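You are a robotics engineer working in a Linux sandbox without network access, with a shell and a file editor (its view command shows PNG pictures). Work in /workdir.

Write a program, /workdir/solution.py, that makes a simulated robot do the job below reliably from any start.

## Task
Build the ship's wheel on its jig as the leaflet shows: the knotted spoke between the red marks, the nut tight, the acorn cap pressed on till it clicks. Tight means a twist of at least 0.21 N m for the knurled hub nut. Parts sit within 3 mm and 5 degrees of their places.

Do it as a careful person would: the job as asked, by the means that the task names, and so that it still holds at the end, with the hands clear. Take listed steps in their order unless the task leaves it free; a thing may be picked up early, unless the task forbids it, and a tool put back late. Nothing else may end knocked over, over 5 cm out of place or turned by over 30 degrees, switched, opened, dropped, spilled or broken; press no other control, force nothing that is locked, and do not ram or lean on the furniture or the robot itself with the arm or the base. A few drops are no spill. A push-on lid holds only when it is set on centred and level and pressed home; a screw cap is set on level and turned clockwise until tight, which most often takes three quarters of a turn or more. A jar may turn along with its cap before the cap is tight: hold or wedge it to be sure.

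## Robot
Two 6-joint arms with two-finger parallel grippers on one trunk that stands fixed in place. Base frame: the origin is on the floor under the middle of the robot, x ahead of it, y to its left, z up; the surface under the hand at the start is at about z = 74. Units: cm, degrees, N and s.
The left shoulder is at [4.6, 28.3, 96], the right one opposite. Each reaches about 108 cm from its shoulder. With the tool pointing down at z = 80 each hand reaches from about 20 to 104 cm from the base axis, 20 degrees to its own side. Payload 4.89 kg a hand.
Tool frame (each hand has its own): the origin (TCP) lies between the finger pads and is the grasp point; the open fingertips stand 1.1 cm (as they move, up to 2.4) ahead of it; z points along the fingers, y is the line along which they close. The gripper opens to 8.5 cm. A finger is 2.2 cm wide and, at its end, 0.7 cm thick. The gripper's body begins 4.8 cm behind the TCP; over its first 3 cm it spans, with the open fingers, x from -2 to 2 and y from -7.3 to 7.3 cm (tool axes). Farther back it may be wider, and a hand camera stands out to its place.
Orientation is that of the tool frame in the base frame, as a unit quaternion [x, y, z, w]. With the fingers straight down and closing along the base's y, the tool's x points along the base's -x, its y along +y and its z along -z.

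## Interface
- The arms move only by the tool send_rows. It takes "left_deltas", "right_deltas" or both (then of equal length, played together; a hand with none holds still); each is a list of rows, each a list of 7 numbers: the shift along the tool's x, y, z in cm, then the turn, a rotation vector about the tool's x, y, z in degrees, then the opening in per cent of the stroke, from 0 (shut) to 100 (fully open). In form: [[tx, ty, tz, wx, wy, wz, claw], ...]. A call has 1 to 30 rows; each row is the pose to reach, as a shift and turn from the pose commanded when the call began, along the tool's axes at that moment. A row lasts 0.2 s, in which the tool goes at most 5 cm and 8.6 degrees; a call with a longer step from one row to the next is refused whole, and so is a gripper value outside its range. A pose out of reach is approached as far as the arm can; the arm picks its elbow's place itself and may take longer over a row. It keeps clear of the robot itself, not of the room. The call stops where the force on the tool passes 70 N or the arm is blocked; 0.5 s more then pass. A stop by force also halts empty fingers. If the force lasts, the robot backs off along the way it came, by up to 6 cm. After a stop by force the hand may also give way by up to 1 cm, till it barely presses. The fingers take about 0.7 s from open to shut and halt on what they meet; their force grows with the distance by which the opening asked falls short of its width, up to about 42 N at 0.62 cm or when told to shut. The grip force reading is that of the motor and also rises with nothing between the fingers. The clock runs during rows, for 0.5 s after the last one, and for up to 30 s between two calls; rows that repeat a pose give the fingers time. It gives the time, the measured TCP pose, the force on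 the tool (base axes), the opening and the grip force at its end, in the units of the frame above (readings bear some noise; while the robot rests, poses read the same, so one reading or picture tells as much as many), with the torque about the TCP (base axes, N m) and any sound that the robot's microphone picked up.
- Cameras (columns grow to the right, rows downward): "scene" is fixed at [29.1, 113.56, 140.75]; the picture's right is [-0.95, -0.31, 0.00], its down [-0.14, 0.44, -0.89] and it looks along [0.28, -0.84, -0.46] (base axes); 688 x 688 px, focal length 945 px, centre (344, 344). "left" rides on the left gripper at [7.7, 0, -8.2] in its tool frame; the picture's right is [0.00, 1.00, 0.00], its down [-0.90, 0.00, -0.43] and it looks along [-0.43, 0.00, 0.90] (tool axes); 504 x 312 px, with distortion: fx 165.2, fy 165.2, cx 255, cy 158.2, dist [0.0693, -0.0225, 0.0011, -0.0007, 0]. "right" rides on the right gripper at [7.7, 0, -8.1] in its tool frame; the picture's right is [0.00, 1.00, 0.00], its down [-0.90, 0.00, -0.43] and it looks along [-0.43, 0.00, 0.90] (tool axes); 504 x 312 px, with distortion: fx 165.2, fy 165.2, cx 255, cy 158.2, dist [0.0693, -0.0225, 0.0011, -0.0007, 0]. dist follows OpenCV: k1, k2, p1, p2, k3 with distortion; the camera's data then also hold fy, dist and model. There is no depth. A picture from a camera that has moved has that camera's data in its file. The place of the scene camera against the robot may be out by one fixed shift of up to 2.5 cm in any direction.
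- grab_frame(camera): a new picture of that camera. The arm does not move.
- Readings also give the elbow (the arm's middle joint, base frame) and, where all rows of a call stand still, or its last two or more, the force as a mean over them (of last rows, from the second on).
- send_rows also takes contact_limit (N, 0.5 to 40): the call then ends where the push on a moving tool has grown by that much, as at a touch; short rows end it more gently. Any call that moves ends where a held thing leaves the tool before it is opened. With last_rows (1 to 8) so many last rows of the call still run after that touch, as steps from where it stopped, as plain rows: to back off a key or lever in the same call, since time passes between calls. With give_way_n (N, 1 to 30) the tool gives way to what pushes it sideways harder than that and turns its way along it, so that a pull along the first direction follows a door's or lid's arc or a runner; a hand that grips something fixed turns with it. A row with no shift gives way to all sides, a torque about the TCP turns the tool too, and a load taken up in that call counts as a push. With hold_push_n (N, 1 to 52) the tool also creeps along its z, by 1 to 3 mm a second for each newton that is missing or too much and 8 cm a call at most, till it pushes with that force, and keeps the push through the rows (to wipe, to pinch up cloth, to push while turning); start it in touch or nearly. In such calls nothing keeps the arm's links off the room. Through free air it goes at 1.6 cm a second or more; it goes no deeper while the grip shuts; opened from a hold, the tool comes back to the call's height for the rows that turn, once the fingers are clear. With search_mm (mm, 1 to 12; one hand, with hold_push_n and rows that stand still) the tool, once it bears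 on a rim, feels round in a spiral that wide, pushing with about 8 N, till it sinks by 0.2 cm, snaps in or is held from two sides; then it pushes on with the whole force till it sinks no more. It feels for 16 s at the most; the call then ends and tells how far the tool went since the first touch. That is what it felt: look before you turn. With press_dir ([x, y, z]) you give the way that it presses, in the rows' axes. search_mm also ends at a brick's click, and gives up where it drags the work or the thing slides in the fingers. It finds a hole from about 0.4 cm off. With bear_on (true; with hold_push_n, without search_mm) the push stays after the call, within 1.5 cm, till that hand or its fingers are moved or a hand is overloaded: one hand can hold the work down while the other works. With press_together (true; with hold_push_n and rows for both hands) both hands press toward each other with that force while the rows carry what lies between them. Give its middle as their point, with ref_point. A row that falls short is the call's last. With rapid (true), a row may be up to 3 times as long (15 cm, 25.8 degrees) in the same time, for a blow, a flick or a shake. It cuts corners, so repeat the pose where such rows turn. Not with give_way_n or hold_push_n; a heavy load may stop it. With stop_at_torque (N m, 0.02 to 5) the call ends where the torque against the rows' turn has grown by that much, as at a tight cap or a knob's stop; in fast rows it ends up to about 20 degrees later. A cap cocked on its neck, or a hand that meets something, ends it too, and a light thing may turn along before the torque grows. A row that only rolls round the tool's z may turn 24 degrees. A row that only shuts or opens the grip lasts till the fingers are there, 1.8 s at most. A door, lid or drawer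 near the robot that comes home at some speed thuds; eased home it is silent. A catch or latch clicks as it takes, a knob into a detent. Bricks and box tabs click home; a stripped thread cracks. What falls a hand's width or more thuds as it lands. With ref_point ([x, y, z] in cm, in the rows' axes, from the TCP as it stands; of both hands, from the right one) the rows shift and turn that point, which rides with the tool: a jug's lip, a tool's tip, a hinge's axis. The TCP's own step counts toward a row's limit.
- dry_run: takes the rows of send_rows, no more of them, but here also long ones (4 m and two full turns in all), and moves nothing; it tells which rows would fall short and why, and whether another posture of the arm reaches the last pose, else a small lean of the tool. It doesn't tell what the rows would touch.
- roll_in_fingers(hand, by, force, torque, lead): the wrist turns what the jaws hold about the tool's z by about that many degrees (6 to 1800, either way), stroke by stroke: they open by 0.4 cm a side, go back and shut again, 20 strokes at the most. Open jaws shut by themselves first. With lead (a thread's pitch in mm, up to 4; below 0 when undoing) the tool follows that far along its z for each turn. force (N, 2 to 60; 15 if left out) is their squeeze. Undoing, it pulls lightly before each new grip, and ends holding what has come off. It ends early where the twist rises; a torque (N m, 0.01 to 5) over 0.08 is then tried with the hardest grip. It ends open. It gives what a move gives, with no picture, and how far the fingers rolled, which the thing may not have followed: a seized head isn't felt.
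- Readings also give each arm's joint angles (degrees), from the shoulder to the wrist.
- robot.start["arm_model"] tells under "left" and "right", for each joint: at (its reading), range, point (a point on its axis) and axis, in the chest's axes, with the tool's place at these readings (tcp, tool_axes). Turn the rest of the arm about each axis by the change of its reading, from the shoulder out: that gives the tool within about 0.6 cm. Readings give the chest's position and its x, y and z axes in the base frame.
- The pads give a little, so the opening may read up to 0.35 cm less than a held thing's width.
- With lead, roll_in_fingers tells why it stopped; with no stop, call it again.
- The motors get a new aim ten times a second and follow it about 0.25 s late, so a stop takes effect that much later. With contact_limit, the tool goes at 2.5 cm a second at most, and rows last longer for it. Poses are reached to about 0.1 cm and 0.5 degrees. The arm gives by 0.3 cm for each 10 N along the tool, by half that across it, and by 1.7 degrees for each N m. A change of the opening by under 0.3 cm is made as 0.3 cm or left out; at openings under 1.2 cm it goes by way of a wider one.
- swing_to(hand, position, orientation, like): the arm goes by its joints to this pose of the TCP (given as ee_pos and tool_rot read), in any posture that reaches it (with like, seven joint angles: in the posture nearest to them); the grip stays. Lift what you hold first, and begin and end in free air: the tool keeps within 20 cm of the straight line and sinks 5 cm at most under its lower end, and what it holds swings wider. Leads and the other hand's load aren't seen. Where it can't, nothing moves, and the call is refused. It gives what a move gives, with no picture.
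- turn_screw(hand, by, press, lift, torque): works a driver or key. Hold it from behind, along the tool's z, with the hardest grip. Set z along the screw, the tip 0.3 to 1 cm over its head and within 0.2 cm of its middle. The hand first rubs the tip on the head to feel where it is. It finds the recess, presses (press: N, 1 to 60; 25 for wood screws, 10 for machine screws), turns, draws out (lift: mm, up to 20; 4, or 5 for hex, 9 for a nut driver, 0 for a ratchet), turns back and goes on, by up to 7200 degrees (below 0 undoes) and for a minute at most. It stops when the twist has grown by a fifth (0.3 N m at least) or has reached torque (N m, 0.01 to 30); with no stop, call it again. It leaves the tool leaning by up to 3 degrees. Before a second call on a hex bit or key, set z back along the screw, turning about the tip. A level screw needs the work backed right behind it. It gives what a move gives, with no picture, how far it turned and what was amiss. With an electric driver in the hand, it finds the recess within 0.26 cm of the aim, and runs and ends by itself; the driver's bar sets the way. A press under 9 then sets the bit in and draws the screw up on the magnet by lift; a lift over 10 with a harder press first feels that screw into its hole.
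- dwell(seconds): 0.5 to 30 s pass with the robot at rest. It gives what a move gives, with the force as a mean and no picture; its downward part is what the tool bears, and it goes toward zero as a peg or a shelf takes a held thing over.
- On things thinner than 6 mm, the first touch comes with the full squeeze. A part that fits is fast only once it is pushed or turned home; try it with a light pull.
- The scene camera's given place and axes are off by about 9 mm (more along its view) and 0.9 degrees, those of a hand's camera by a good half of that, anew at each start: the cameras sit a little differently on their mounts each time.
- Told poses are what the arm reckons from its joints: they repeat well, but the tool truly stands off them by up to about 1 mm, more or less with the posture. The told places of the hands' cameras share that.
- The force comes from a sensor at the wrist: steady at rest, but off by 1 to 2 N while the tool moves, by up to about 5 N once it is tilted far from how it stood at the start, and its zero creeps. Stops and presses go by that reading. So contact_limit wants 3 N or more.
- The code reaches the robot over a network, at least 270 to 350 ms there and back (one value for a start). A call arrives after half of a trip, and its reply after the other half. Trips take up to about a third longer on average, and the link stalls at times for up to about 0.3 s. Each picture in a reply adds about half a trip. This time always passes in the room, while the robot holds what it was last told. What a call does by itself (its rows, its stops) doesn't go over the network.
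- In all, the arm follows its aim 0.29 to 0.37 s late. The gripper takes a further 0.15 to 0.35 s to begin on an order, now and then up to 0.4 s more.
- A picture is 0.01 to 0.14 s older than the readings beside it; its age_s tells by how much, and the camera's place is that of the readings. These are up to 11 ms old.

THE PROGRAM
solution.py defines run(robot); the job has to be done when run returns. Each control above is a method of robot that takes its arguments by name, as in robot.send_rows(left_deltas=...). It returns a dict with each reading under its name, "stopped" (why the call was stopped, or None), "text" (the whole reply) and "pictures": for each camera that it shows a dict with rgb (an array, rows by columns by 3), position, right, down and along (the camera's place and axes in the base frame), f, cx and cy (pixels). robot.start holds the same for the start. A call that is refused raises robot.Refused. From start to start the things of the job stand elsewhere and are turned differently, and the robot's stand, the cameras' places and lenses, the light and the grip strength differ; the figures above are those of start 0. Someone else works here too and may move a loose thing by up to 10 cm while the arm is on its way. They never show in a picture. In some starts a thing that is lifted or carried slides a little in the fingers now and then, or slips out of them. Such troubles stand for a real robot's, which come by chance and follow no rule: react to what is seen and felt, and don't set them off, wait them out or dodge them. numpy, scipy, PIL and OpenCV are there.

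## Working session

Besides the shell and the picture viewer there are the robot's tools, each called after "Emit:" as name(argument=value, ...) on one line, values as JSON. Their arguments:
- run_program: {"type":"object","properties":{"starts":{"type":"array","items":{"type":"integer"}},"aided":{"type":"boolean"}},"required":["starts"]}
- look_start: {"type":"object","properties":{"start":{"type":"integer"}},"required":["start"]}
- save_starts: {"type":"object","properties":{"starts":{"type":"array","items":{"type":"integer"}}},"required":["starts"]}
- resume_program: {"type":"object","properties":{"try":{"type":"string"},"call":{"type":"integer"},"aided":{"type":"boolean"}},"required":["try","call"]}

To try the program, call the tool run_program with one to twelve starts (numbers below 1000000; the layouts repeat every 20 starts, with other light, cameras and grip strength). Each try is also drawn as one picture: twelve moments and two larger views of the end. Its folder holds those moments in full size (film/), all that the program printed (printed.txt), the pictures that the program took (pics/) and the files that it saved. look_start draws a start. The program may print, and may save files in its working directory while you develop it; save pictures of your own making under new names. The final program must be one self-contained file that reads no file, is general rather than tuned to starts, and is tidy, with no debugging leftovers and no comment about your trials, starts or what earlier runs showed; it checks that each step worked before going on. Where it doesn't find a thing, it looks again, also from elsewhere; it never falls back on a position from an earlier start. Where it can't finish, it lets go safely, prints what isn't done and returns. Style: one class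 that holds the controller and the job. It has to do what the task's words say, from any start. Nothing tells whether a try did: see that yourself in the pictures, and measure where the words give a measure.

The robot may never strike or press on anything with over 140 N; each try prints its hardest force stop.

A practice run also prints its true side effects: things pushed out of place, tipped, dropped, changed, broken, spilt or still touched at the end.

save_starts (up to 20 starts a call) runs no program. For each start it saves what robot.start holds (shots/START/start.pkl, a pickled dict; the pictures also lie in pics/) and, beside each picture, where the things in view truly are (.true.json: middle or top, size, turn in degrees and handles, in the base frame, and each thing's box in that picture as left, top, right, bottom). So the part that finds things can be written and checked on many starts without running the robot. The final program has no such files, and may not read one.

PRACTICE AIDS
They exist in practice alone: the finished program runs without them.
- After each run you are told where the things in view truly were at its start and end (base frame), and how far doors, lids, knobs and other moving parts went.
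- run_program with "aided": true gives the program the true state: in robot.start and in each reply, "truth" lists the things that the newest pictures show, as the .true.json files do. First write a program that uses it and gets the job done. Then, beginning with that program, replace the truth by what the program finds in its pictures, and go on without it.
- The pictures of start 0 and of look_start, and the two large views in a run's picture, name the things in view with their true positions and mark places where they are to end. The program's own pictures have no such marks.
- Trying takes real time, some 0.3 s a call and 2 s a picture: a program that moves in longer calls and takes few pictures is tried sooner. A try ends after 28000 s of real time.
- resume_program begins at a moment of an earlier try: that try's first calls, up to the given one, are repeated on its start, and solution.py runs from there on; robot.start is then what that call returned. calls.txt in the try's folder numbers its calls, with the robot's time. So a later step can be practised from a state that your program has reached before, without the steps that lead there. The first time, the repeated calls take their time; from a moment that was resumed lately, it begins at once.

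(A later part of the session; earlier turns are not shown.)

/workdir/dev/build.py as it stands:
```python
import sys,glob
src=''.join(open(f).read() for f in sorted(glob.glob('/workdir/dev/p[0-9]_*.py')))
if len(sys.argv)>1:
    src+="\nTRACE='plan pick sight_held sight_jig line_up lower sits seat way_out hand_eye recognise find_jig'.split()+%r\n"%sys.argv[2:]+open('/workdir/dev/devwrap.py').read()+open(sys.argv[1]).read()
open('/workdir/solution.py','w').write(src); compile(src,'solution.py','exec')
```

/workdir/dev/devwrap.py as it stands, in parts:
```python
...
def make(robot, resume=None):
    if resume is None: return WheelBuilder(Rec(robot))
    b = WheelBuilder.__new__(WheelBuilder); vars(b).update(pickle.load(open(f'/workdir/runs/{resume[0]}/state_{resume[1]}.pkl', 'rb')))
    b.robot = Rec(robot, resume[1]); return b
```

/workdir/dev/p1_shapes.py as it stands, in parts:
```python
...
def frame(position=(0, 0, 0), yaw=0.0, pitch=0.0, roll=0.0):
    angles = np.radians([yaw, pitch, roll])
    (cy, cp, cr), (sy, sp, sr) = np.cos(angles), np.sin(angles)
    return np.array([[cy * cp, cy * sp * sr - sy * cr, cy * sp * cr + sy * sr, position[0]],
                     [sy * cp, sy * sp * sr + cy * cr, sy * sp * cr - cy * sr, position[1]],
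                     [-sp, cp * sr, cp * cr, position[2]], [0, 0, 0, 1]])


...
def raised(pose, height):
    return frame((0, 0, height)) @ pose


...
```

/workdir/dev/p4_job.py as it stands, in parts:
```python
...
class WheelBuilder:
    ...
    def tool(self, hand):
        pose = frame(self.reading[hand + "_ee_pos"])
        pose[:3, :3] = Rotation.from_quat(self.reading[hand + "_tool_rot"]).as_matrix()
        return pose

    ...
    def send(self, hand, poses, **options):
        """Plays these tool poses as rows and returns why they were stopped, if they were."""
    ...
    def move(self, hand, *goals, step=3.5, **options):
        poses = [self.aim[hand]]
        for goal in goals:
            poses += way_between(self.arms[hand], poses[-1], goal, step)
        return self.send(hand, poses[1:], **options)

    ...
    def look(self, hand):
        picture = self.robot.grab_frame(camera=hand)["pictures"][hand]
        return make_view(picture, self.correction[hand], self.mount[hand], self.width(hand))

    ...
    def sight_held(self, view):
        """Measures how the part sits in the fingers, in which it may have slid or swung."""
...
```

Emit:
resume_program(try="011_start0", call=365)

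```text
start 0: the program ran to its end; ended at 1094 s after 43 calls; force stops 0; side effects: wheel nut is still touched; picture: runs/013_start0/film.png
truly, at the start (base frame, cm): knotted king spoke middle [58.0, -25.0, 76.1], turned -90.0 degrees; turned wheel spoke middle [55.8, 35.2, 76.1], turned 90.0 degrees; turned wheel spoke middle [60.7, 35.0, 76.1], turned 90.0 degrees; turned wheel spoke middle [65.6, 35.4, 76.1], turned 90.0 degrees; turned wheel spoke middle [70.5, 35.2, 76.1], turned 90.0 degrees; turned wheel spoke middle [75.4, 35.0, 76.1], turned 90.0 degrees; turned wheel spoke middle [80.3, 35.4, 76.1], turned 90.0 degrees; turned wheel spoke middle [85.2, 35.2, 76.1], turned 90.0 degrees; curved rim piece middle [83.7, -16.5, 76.3], turned 0.0 degrees; curved rim piece middle [83.7, -28.5, 76.3], turned 0.0 degrees; curved rim piece middle [77.5, -16.5, 76.3], turned 0.0 degrees; curved rim piece middle [77.5, -28.5, 76.3], turned 0.0 degrees; curved rim piece middle [71.3, -16.5, 76.3], turned 0.0 degrees; curved rim piece middle [71.3, -28.5, 76.3], turned 0.0 degrees; curved rim piece middle [65.1, -16.5, 76.3], turned 0.0 degrees; curved rim piece middle [65.1, -28.5, 76.3], turned 0.0 degrees
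truly, at the end (base frame, cm): knotted king spoke middle [80.4, 5.0, 78.3], turned 0.0 degrees; turned wheel spoke middle [77.5, -2.0, 78.3], turned -45.0 degrees; turned wheel spoke middle [77.4, 11.9, 78.3], turned 45.0 degrees; turned wheel spoke middle [70.4, 14.8, 78.3], turned 90.0 degrees; turned wheel spoke middle [63.5, -2.1, 78.3], turned -135.0 degrees; turned wheel spoke middle [70.5, -5.0, 78.3], turned -90.0 degrees; turned wheel spoke middle [63.4, 11.9, 78.3], turned 135.0 degrees; turned wheel spoke middle [60.6, 4.9, 78.3], turned 180.0 degrees; curved rim piece middle [79.9, 1.1, 78.5], turned -22.0 degrees; curved rim piece middle [66.5, 14.5, 78.5], turned 113.0 degrees; curved rim piece middle [74.5, -4.5, 78.5], turned -67.0 degrees; curved rim piece middle [74.3, 14.5, 78.5], turned 68.0 degrees; curved rim piece middle [66.6, -4.6, 78.5], turned -113.0 degrees; curved rim piece middle [61.0, 1.0, 78.5], turned -157.0 degrees; curved rim piece middle [79.9, 8.9, 78.5], turned 23.0 degrees; curved rim piece middle [60.9, 8.9, 78.5], turned 158.0 degrees
  #366 send_rows r n=1  [70.56, 4.97, 83.27] F [0.1, -0.2, 0.0] M [0.01, -0.13, -0.01] w 3.1 42.1 q7 -41.5 t 986.3  
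undo -0.01 [(np.float64(-0.0), -0.25), (np.float64(-0.3), -0.46), (np.float64(-0.6), -0.36), (np.float64(-0.9), -0.44), (np.float64(-1.5), -0.44), (np.float64(-2.1), -0.43), (np.float64(-2.5), -0.39), (np.float64(-3.0), -0.35), (np.float64(-3.5), -0.4)]
  #367 roll_in_f r n=0 {'by': 360, 'lead': 1.25, 'torque': 0.35} [70.56, 4.98, 83.28] F [0.6, 0.1, 0.3] M [-0.03, 0.08, -0.01] w 4.72 0.0 q7 -42.7 t 1009.9 the twist at the wrist rose to the torque asked for ['fingers rolled: 0.0', 'strokes: 2']
  #368 send_rows r n=1  [70.57, 4.98, 83.28] F [0.6, 0.1, 0.1] M [-0.02, -0.13, -0.03] w 3.1 41.5 q7 -42.7 t 1011.4  
undo -0.03 [(np.float64(0.0), -0.24), (np.float64(-0.4), -0.45), (np.float64(-0.8), -0.37), (np.float64(-1.2), -0.41), (np.float64(-1.7), -0.42), (np.float64(-2.2), -0.37), (np.float64(-2.8), -0.39), (np.float64(-3.2), -0.41), (np.float64(-3.5), -0.39)]
  #369 roll_in_f r n=0 {'by': 360, 'lead': 1.25, 'torque': 0.6} [70.6, 5.02, 83.29] F [1.0, 0.3, 0.2] M [-0.06, 0.12, -0.01] w 4.72 0.0 q7 -35.1 t 1036.0 the twist at the wrist rose to the torque asked for ['fingers rolled: 7.0', 'strokes: 2']
  #370 send_rows r n=1  [70.6, 5.02, 83.29] F [1.0, 0.6, 0.7] M [-0.09, 0.32, -0.01] w 3.13 42.1 q7 -35.1 t 1037.5  
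undo -0.01 [(np.float64(0.0), -0.3), (np.float64(-0.2), -0.49), (np.float64(-0.7), -0.58), (np.float64(-0.9), -0.53), (np.float64(-1.6), -0.57), (np.float64(-2.2), -0.55), (np.float64(-2.4), -0.55), (np.float64(-3.1), -0.52), (np.float64(-3.7), -0.52)]
  #371 roll_in_f r n=0 {'by': 360, 'lead': 1.25, 'torque': 1.0} [70.47, 4.83, 83.37] F [1.0, 1.1, 0.0] M [-0.16, 0.14, 0.0] w 4.72 0.2 q7 140.6 t 1081.1  ['fingers rolled: 360.0', 'strokes: 4']
  #372 send_rows r n=1  [70.47, 4.83, 83.38] F [1.2, 0.5, -0.1] M [-0.12, -0.19, -0.06] w 3.2 40.8 q7 140.6 t 1083.6  
undo -0.06 [(np.float64(-0.2), -0.31), (np.float64(-0.3), -0.42), (np.float64(-0.7), -0.39), (np.float64(-1.1), -0.46), (np.float64(-1.6), -0.45), (np.float64(-2.2), -0.43), (np.float64(-2.7), -0.42), (np.float64(-3.1), -0.39), (np.float64(-3.8), -0.42)]
```

```bash
cd /workdir/dev; cat > e10.py <<'E'
def run(robot):
    b = make(robot, ('012_start0',383)); h=b.h; b.reading=robot.start; goal0=b.goal
    for off in ((0,0,0),(0.25,0,0),(0,-0.25,0),(-0.2,0.2,0)):
        print('OFF',off)
        goal=frame(off)@goal0
        b.move(h, raised(goal,2))
        b.move(h, raised(goal,-0.3), step=0.16, contact_limit=5)
        print('height',b.tool(h)[2,3]-goal[2,3])
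        b.send(h,[b.aim[h]]*5,hold_push_n=25,search_mm=3)
        print(b.reading['stopped']); print('height',b.tool(h)[2,3]-goal[2,3], b.reading.get('heard'))
        b.send(h,[b.aim[h]]*10,hold_push_n=40)
        print('height',b.tool(h)[2,3]-goal[2,3], b.reading.get('heard'))
        b.sight_held(b.look(h))
        b.move(h, raised(b.tool(h),0.0)); 
        for k in range(5):
            b.send(h,[raised(b.aim[h],0.1),raised(b.aim[h],0.2),raised(b.aim[h],0.3)])
        b.move(h, raised(b.aim[h],1.0),step=0.3)
        b.sight_held(b.look(h))
E
python3 build.py e10.py
```

```text
(no output)
```

Emit:
resume_program(try="012_start0", call=383)

```text
start 0: the program ran to its end; ended at 1112 s after 52 calls; force stops 0; side effects: wheel acorn is still touched; picture: runs/014_start0/film.png
truly, at the start (base frame, cm): knotted king spoke middle [58.0, -25.0, 76.1], turned -90.0 degrees; turned wheel spoke middle [55.8, 35.2, 76.1], turned 90.0 degrees; turned wheel spoke middle [60.7, 35.0, 76.1], turned 90.0 degrees; turned wheel spoke middle [65.6, 35.4, 76.1], turned 90.0 degrees; turned wheel spoke middle [70.5, 35.2, 76.1], turned 90.0 degrees; turned wheel spoke middle [75.4, 35.0, 76.1], turned 90.0 degrees; turned wheel spoke middle [80.3, 35.4, 76.1], turned 90.0 degrees; turned wheel spoke middle [85.2, 35.2, 76.1], turned 90.0 degrees; curved rim piece middle [83.7, -16.5, 76.3], turned 0.0 degrees; curved rim piece middle [83.7, -28.5, 76.3], turned 0.0 degrees; curved rim piece middle [77.5, -16.5, 76.3], turned 0.0 degrees; curved rim piece middle [77.5, -28.5, 76.3], turned 0.0 degrees; curved rim piece middle [71.3, -16.5, 76.3], turned 0.0 degrees; curved rim piece middle [71.3, -28.5, 76.3], turned 0.0 degrees; curved rim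 piece middle [65.1, -16.5, 76.3], turned 0.0 degrees; curved rim piece middle [65.1, -28.5, 76.3], turned 0.0 degrees
truly, at the end (base frame, cm): knotted king spoke middle [80.5, 4.9, 78.3], turned 0.0 degrees; turned wheel spoke middle [77.5, -2.0, 78.3], turned -45.0 degrees; turned wheel spoke middle [77.5, 11.9, 78.3], turned 45.0 degrees; turned wheel spoke middle [70.5, 14.8, 78.3], turned 90.0 degrees; turned wheel spoke middle [63.6, -2.1, 78.3], turned -135.0 degrees; turned wheel spoke middle [70.6, -5.0, 78.3], turned -90.0 degrees; turned wheel spoke middle [63.5, 11.9, 78.3], turned 135.0 degrees; turned wheel spoke middle [60.7, 4.9, 78.3], turned 180.0 degrees; curved rim piece middle [80.0, 1.0, 78.5], turned -22.0 degrees; curved rim piece middle [66.6, 14.4, 78.5], turned 112.0 degrees; curved rim piece middle [74.5, -4.6, 78.5], turned -67.0 degrees; curved rim piece middle [74.5, 14.4, 78.5], turned 68.0 degrees; curved rim piece middle [66.6, -4.6, 78.5], turned -113.0 degrees; curved rim piece middle [61.1, 1.0, 78.5], turned -157.0 degrees; curved rim piece middle [80.0, 8.9, 78.5], turned 23.0 degrees; curved rim piece middle [61.0, 8.9, 78.5], turned 158.0 degrees
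2.4] M [0.19, 0.19, 0.01] w 1.76 41.8 q7 -10.5 t 1083.6  
  #419 send_rows l n=3  [70.5, 5.02, 84.16] F [-4.2, 1.5, 16.6] M [0.1, 0.11, 0.03] w 1.76 41.4 q7 -10.4 t 1085.2  
  #420 send_rows l n=3  [70.5, 5.02, 84.16] F [-2.7, 0.9, 10.5] M [0.08, 0.06, 0.03] w 1.76 41.8 q7 -10.4 t 1086.8  
  #421 send_rows l n=4  [70.48, 5.04, 84.72] F [-0.4, -0.3, -0.7] M [0.03, -0.04, 0.03] w 1.76 41.9 q7 -10.4 t 1088.6  
  #422 grab_frame
sight_held() -> {pose=[70.74 4.82 82.33 y-60.2 l2.1] match=0.48 count=28}
OFF (-0.2, 0.2, 0)
  #423 send_rows l n=1  [70.27, 5.3, 86.15] F [0.0, -0.4, -0.3] M [0.04, 0.0, 0.03] w 1.76 42.0 q7 -10.6 t 1090.3  
  #424 send_rows l n=15 {'contact_limit': 5} [70.3, 5.28, 85.25] F [-0.4, -0.3, 0.7] M [0.03, -0.04, 0.03] w 1.76 42.0 q7 -10.6 t 1093.1 stopped in row 9 (left hand): the force on the tool changed by as much 
height 1.055030807911507
  #425 send_rows l n=5 {'hold_push_n': 25, 'search_mm': 3} [70.45, 5.07, 84.14] F [-0.5, 0.1, 2.3] M [0.07, 0.02, 0.03] w 1.76 41.7 q7 -10.4 t 1097.2 stopped in row 5 (left hand): it sank and bears again, or is held from ['the left tool went since the first touch: [0.14, -0.24, -1.09]']
stopped in row 5 (left hand): it sank and bears again, or is held from two sides; the commanded pose is now the measured one
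height -0.05496919208849249 None
  #426 send_rows l n=10 {'hold_push_n': 40} [70.46, 5.07, 84.14] F [-9.9, 4.3, 40.3] M [0.14, 0.36, 0.05] w 1.76 41.3 q7 -10.5 t 1100.2  
height -0.05496919208849249 None
  #427 grab_frame
sight_held() -> {pose=[70.68 4.88 81.75 y-60.2 l2.3] match=0.53 count=28}
  #428 send_rows l n=1  [70.46, 5.06, 84.14] F [-9.5, 4.4, 40.1] M [0.15, 0.36, 0.05] w 1.76 41.7 q7 -10.5 t 1101.9  
  #429 send_rows l n=3  [70.47, 5.06, 84.14] F [-8.5, 3.8, 34.7] M [0.22, 0.24, 0.07] w 1.76 41.5 q7 -10.5 t 1103.5  
  #430 send_rows l n=3  [70.48, 5.06, 84.14] F [-6.8, 3.0, 28.4] M [0.13, 0.26, 0.02] w 1.76 41.9 q7 -10.5 t 1105.1  
  #431 send_rows l n=3  [70.48, 5.06, 84.14] F [-5.5, 2.6, 22.5] M [0.02, 0.23, -0.01] w 1.76 41.5 q7 -10.5 t 1106.7  
  #432 send_rows l n=3  [70.49, 5.06, 84.14] F [-3.9, 1.8, 16.7] M [0.07, 0.14, 0.03] w 1.76 42.0 q7 -10.4 t 1108.3  
  #433 send_rows l n=3  [70.49, 5.05, 84.14] F [-2.4, 0.8, 10.6] M [0.07, 0.12, 0.03] w 1.76 41.7 q7 -10.4 t 1109.9  
  #434 send_rows l n=4  [70.5, 5.03, 84.68] F [0.2, -0.1, -0.9] M [-0.02, 0.04, 0.01] w 1.76 41.7 q7 -10.4 t 1111.7  
  #435 grab_frame
sight_held() -> {pose=[70.70 4.84 82.35 y-60.2 l2.9] match=0.55 count=28}
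```

```bash
cd /workdir; sed 's/ q7 [^ ]*//; s/  */ /g' runs/014*/printed.txt | cut -c1-330
```

```text
OFF (0, 0, 0)
 #384 send_rows l n=1 [70.42, 5.05, 86.2] F [0.2, -0.3, -0.1] M [0.03, 0.03, 0.04] w 1.76 41.8 t 1020.2 
 #385 send_rows l n=15 {'contact_limit': 5} [70.45, 5.11, 85.54] F [-0.3, -0.5, -0.5] M [0.06, 0.02, 0.03] w 1.76 41.8 t 1022.6 stopped in row 7 (left hand): the force on the tool changed by as much 
height 1.3450308079115132
 #386 send_rows l n=5 {'hold_push_n': 25, 'search_mm': 3} [70.31, 5.12, 84.54] F [-0.8, 0.3, 1.8] M [0.01, -0.05, 0.01] w 1.76 42.0 t 1027.0 stopped in row 5 (left hand): it sank and bears again, or is held from ['the left tool went since the first touch: [-0.14, 0.0, -1.03]', 'heard: snap']
stopped in row 5 (left hand): it sank and bears again, or is held from two sides; the commanded pose is now the measured one
height 0.3450308079115132 snap
 #387 send_rows l n=10 {'hold_push_n': 40} [70.4, 5.06, 84.14] F [-9.0, 2.3, 39.8] M [0.02, 0.29, 0.04] w 1.76 41.6 t 1030.0 
height -0.05496919208849249 None
 #388 grab_frame
sight_held() -> {pose=[70.74 4.83 81.69 y-60.0 l0.1] match=0.52 count=28}
 #389 send_rows l n=1 [70.4, 5.06, 84.14] F [-8.8, 2.3, 39.7] M [0.01, 0.3, 0.08] w 1.76 42.1 t 1031.7 
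 #390 send_rows l n=3 [70.4, 5.06, 84.14] F [-7.4, 1.6, 33.6] M [-0.02, 0.26, 0.04] w 1.76 41.8 t 1033.3 
 #391 send_rows l n=3 [70.41, 5.06, 84.14] F [-5.9, 0.9, 27.9] M [-0.03, 0.19, 0.04] w 1.76 41.6 t 1034.9 
 #392 send_rows l n=3 [70.41, 5.06, 84.14] F [-4.3, 0.1, 21.7] M [-0.06, 0.15, 0.06] w 1.76 41.8 t 1036.5 
 #393 send_rows l n=3 [70.41, 5.06, 84.14] F [-3.3, -1.0, 16.1] M [-0.02, 0.03, 0.07] w 1.76 42.1 t 1038.1 
 #394 send_rows l n=3 [70.41, 5.06, 84.14] F [-1.4, -1.6, 9.7] M [-0.06, 0.01, 0.05] w 1.76 41.5 t 1039.7 
 #395 send_rows l n=4 [70.42, 5.05, 84.14] F [2.5, -1.4, -9.9] M [-0.13, -0.1, 0.05] w 1.76 41.5 t 1041.5 
 #396 grab_frame
sight_held() -> {pose=[70.72 4.82 81.71 y-60.0 l0.5] match=0.52 count=28}
OFF (0.25, 0, 0)
 #397 send_rows l n=1 [70.67, 5.17, 86.7] F [-0.3, -0.7, -0.7] M [0.08, -0.03, 0.03] w 1.76 41.6 t 1043.3 ['heard: pop']
 #398 send_rows l n=18 {'contact_limit': 5} [70.71, 5.06, 85.25] F [-0.1, -0.7, 0.8] M [0.06, -0.01, 0.05] w 1.76 41.7 t 1046.7 stopped in row 13 (left hand): the force on the tool changed by as muc 
height 1.055030807911507
 #399 send_rows l n=5 {'hold_push_n': 25, 'search_mm': 3} [70.42, 5.06, 84.17] F [-0.4, -0.4, 1.6] M [0.03, 0.03, 0.04] w 1.76 41.1 t 1051.3 stopped in row 5 (left hand): it sank and bears again, or is held from ['the left tool went since the first touch: [-0.29, 0.0, -1.09]']
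stopped in row 5 (left hand): it sank and bears again, or is held from two sides; the commanded pose is now the measured one
height -0.024969192088491354 None
 #400 send_rows l n=10 {'hold_push_n': 40} [70.43, 5.06, 84.17] F [-9.7, 4.9, 40.6] M [0.09, 0.43, 0.01] w 1.76 42.0 t 1054.2 
height -0.024969192088491354 None
 #401 grab_frame
sight_held() -> {pose=[70.74 4.82 81.69 y-60.3 l0.7] match=0.48 count=28}
 #402 send_rows l n=1 [70.43, 5.05, 84.17] F [-9.3, 4.8, 40.4] M [0.08, 0.46, 0.0] w 1.76 41.7 t 1056.0 
 #403 send_rows l n=3 [70.44, 5.05, 84.17] F [-8.1, 3.8, 34.5] M [0.13, 0.37, 0.01] w 1.76 42.0 t 1057.6 
 #404 send_rows l n=3 [70.45, 5.05, 84.17] F [-6.7, 3.3, 28.5] M [0.07, 0.33, -0.02] w 1.76 42.0 t 1059.2 
 #405 send_rows l n=3 [70.45, 5.05, 84.17] F [-5.4, 2.7, 22.4] M [0.01, 0.26, 0.0] w 1.76 41.3 t 1060.8 
 #406 send_rows l n=3 [70.46, 5.05, 84.17] F [-3.7, 2.1, 16.3] M [0.0, 0.23, 0.01] w 1.76 41.7 t 1062.4 
 #407 send_rows l n=3 [70.47, 5.05, 84.17] F [-2.4, 1.4, 10.5] M [-0.03, 0.13, 0.03] w 1.76 42.0 t 1064.0 
 #408 send_rows l n=4 [70.47, 5.03, 84.69] F [0.0, -0.6, -0.7] M [0.07, 0.0, 0.03] w 1.76 41.8 t 1065.8 
 #409 grab_frame
sight_held() -> {pose=[70.79 4.82 82.30 y-60.3 l1.2] match=0.51 count=28}
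OFF (0, -0.25, 0)
 #410 send_rows l n=1 [70.53, 4.84, 86.19] F [-0.5, -0.6, -0.6] M [0.06, -0.05, 0.04] w 1.76 42.0 t 1067.7 
 #411 send_rows l n=15 {'contact_limit': 5} [70.51, 4.9, 85.13] F [0.2, 0.4, 0.3] M [0.01, 0.03, 0.04] w 1.76 42.2 t 1070.5 stopped in row 10 (left hand): the force on the tool changed by as muc 
height 0.9350308079115024
 #412 send_rows l n=5 {'hold_push_n': 25, 'search_mm': 3} [70.46, 5.04, 84.16] F [-0.6, -0.5, 1.2] M [0.05, -0.05, 0.04] w 1.76 41.5 t 1074.1 stopped in row 5 (left hand): it sank and bears again, or is held from ['the left tool went since the first touch: [-0.03, 0.1, -0.96]']
stopped in row 5 (left hand): it sank and bears again, or is held from two sides; the commanded pose is now the measured one
height -0.03496919208849647 None
 #413 send_rows l n=10 {'hold_push_n': 40} [70.46, 5.04, 84.16] F [-10.0, 4.3, 40.6] M [0.19, 0.34, 0.04] w 1.76 41.4 t 1077.1 
height -0.03496919208849647 None
 #414 grab_frame
sight_held() -> {pose=[70.69 4.84 81.73 y-60.2 l1.5] match=0.59 count=28}
 #415 send_rows l n=1 [70.47, 5.04, 84.16] F [-10.1, 3.8, 40.2] M [0.2, 0.33, 0.0] w 1.76 41.5 t 1078.8 
 #416 send_rows l n=3 [70.47, 5.04, 84.16] F [-8.6, 3.6, 34.3] M [0.17, 0.27, 0.05] w 1.76 42.2 t 1080.4 
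 #417 send_rows l n=3 [70.48, 5.03, 84.16] F [-7.3, 2.5, 28.8] M [0.16, 0.25, -0.01] w 1.76 41.6 t 1082.0 
 #418 send_rows l n=3 [70.49, 5.03, 84.16] F [-5.5, 1.8, 22.4] M [0.19, 0.19, 0.01] w 1.76 41.8 t 1083.6 
 #419 send_rows l n=3 [70.5, 5.02, 84.16] F [-4.2, 1.5, 16.6] M [0.1, 0.11, 0.03] w 1.76 41.4 t 1085.2 
 #420 send_rows l n=3 [70.5, 5.02, 84.16] F [-2.7, 0.9, 10.5] M [0.08, 0.06, 0.03] w 1.76 41.8 t 1086.8 
 #421 send_rows l n=4 [70.48, 5.04, 84.72] F [-0.4, -0.3, -0.7] M [0.03, -0.04, 0.03] w 1.76 41.9 t 1088.6 
 #422 grab_frame
sight_held() -> {pose=[70.74 4.82 82.33 y-60.2 l2.1] match=0.48 count=28}
OFF (-0.2, 0.2, 0)
 #423 send_rows l n=1 [70.27, 5.3, 86.15] F [0.0, -0.4, -0.3] M [0.04, 0.0, 0.03] w 1.76 42.0 t 1090.3 
 #424 send_rows l n=15 {'contact_limit': 5} [70.3, 5.28, 85.25] F [-0.4, -0.3, 0.7] M [0.03, -0.04, 0.03] w 1.76 42.0 t 1093.1 stopped in row 9 (left hand): the force on the tool changed by as much 
height 1.055030807911507
 #425 send_rows l n=5 {'hold_push_n': 25, 'search_mm': 3} [70.45, 5.07, 84.14] F [-0.5, 0.1, 2.3] M [0.07, 0.02, 0.03] w 1.76 41.7 t 1097.2 stopped in row 5 (left hand): it sank and bears again, or is held from ['the left tool went since the first touch: [0.14, -0.24, -1.09]']
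stopped in row 5 (left hand): it sank and bears again, or is held from two sides; the commanded pose is now the measured one
height -0.05496919208849249 None
 #426 send_rows l n=10 {'hold_push_n': 40} [70.46, 5.07, 84.14] F [-9.9, 4.3, 40.3] M [0.14, 0.36, 0.05] w 1.76 41.3 t 1100.2 
height -0.05496919208849249 None
 #427 grab_frame
sight_held() -> {pose=[70.68 4.88 81.75 y-60.2 l2.3] match=0.53 count=28}
 #428 send_rows l n=1 [70.46, 5.06, 84.14] F [-9.5, 4.4, 40.1] M [0.15, 0.36, 0.05] w 1.76 41.7 t 1101.9 
 #429 send_rows l n=3 [70.47, 5.06, 84.14] F [-8.5, 3.8, 34.7] M [0.22, 0.24, 0.07] w 1.76 41.5 t 1103.5 
 #430 send_rows l n=3 [70.48, 5.06, 84.14] F [-6.8, 3.0, 28.4] M [0.13, 0.26, 0.02] w 1.76 41.9 t 1105.1 
 #431 send_rows l n=3 [70.48, 5.06, 84.14] F [-5.5, 2.6, 22.5] M [0.02, 0.23, -0.01] w 1.76 41.5 t 1106.7 
 #432 send_rows l n=3 [70.49, 5.06, 84.14] F [-3.9, 1.8, 16.7] M [0.07, 0.14, 0.03] w 1.76 42.0 t 1108.3 
 #433 send_rows l n=3 [70.49, 5.05, 84.14] F [-2.4, 0.8, 10.6] M [0.07, 0.12, 0.03] w 1.76 41.7 t 1109.9 
 #434 send_rows l n=4 [70.5, 5.03, 84.68] F [0.2, -0.1, -0.9] M [-0.02, 0.04, 0.01] w 1.76 41.7 t 1111.7 
 #435 grab_frame
sight_held() -> {pose=[70.70 4.84 82.35 y-60.2 l2.9] match=0.55 count=28}
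```

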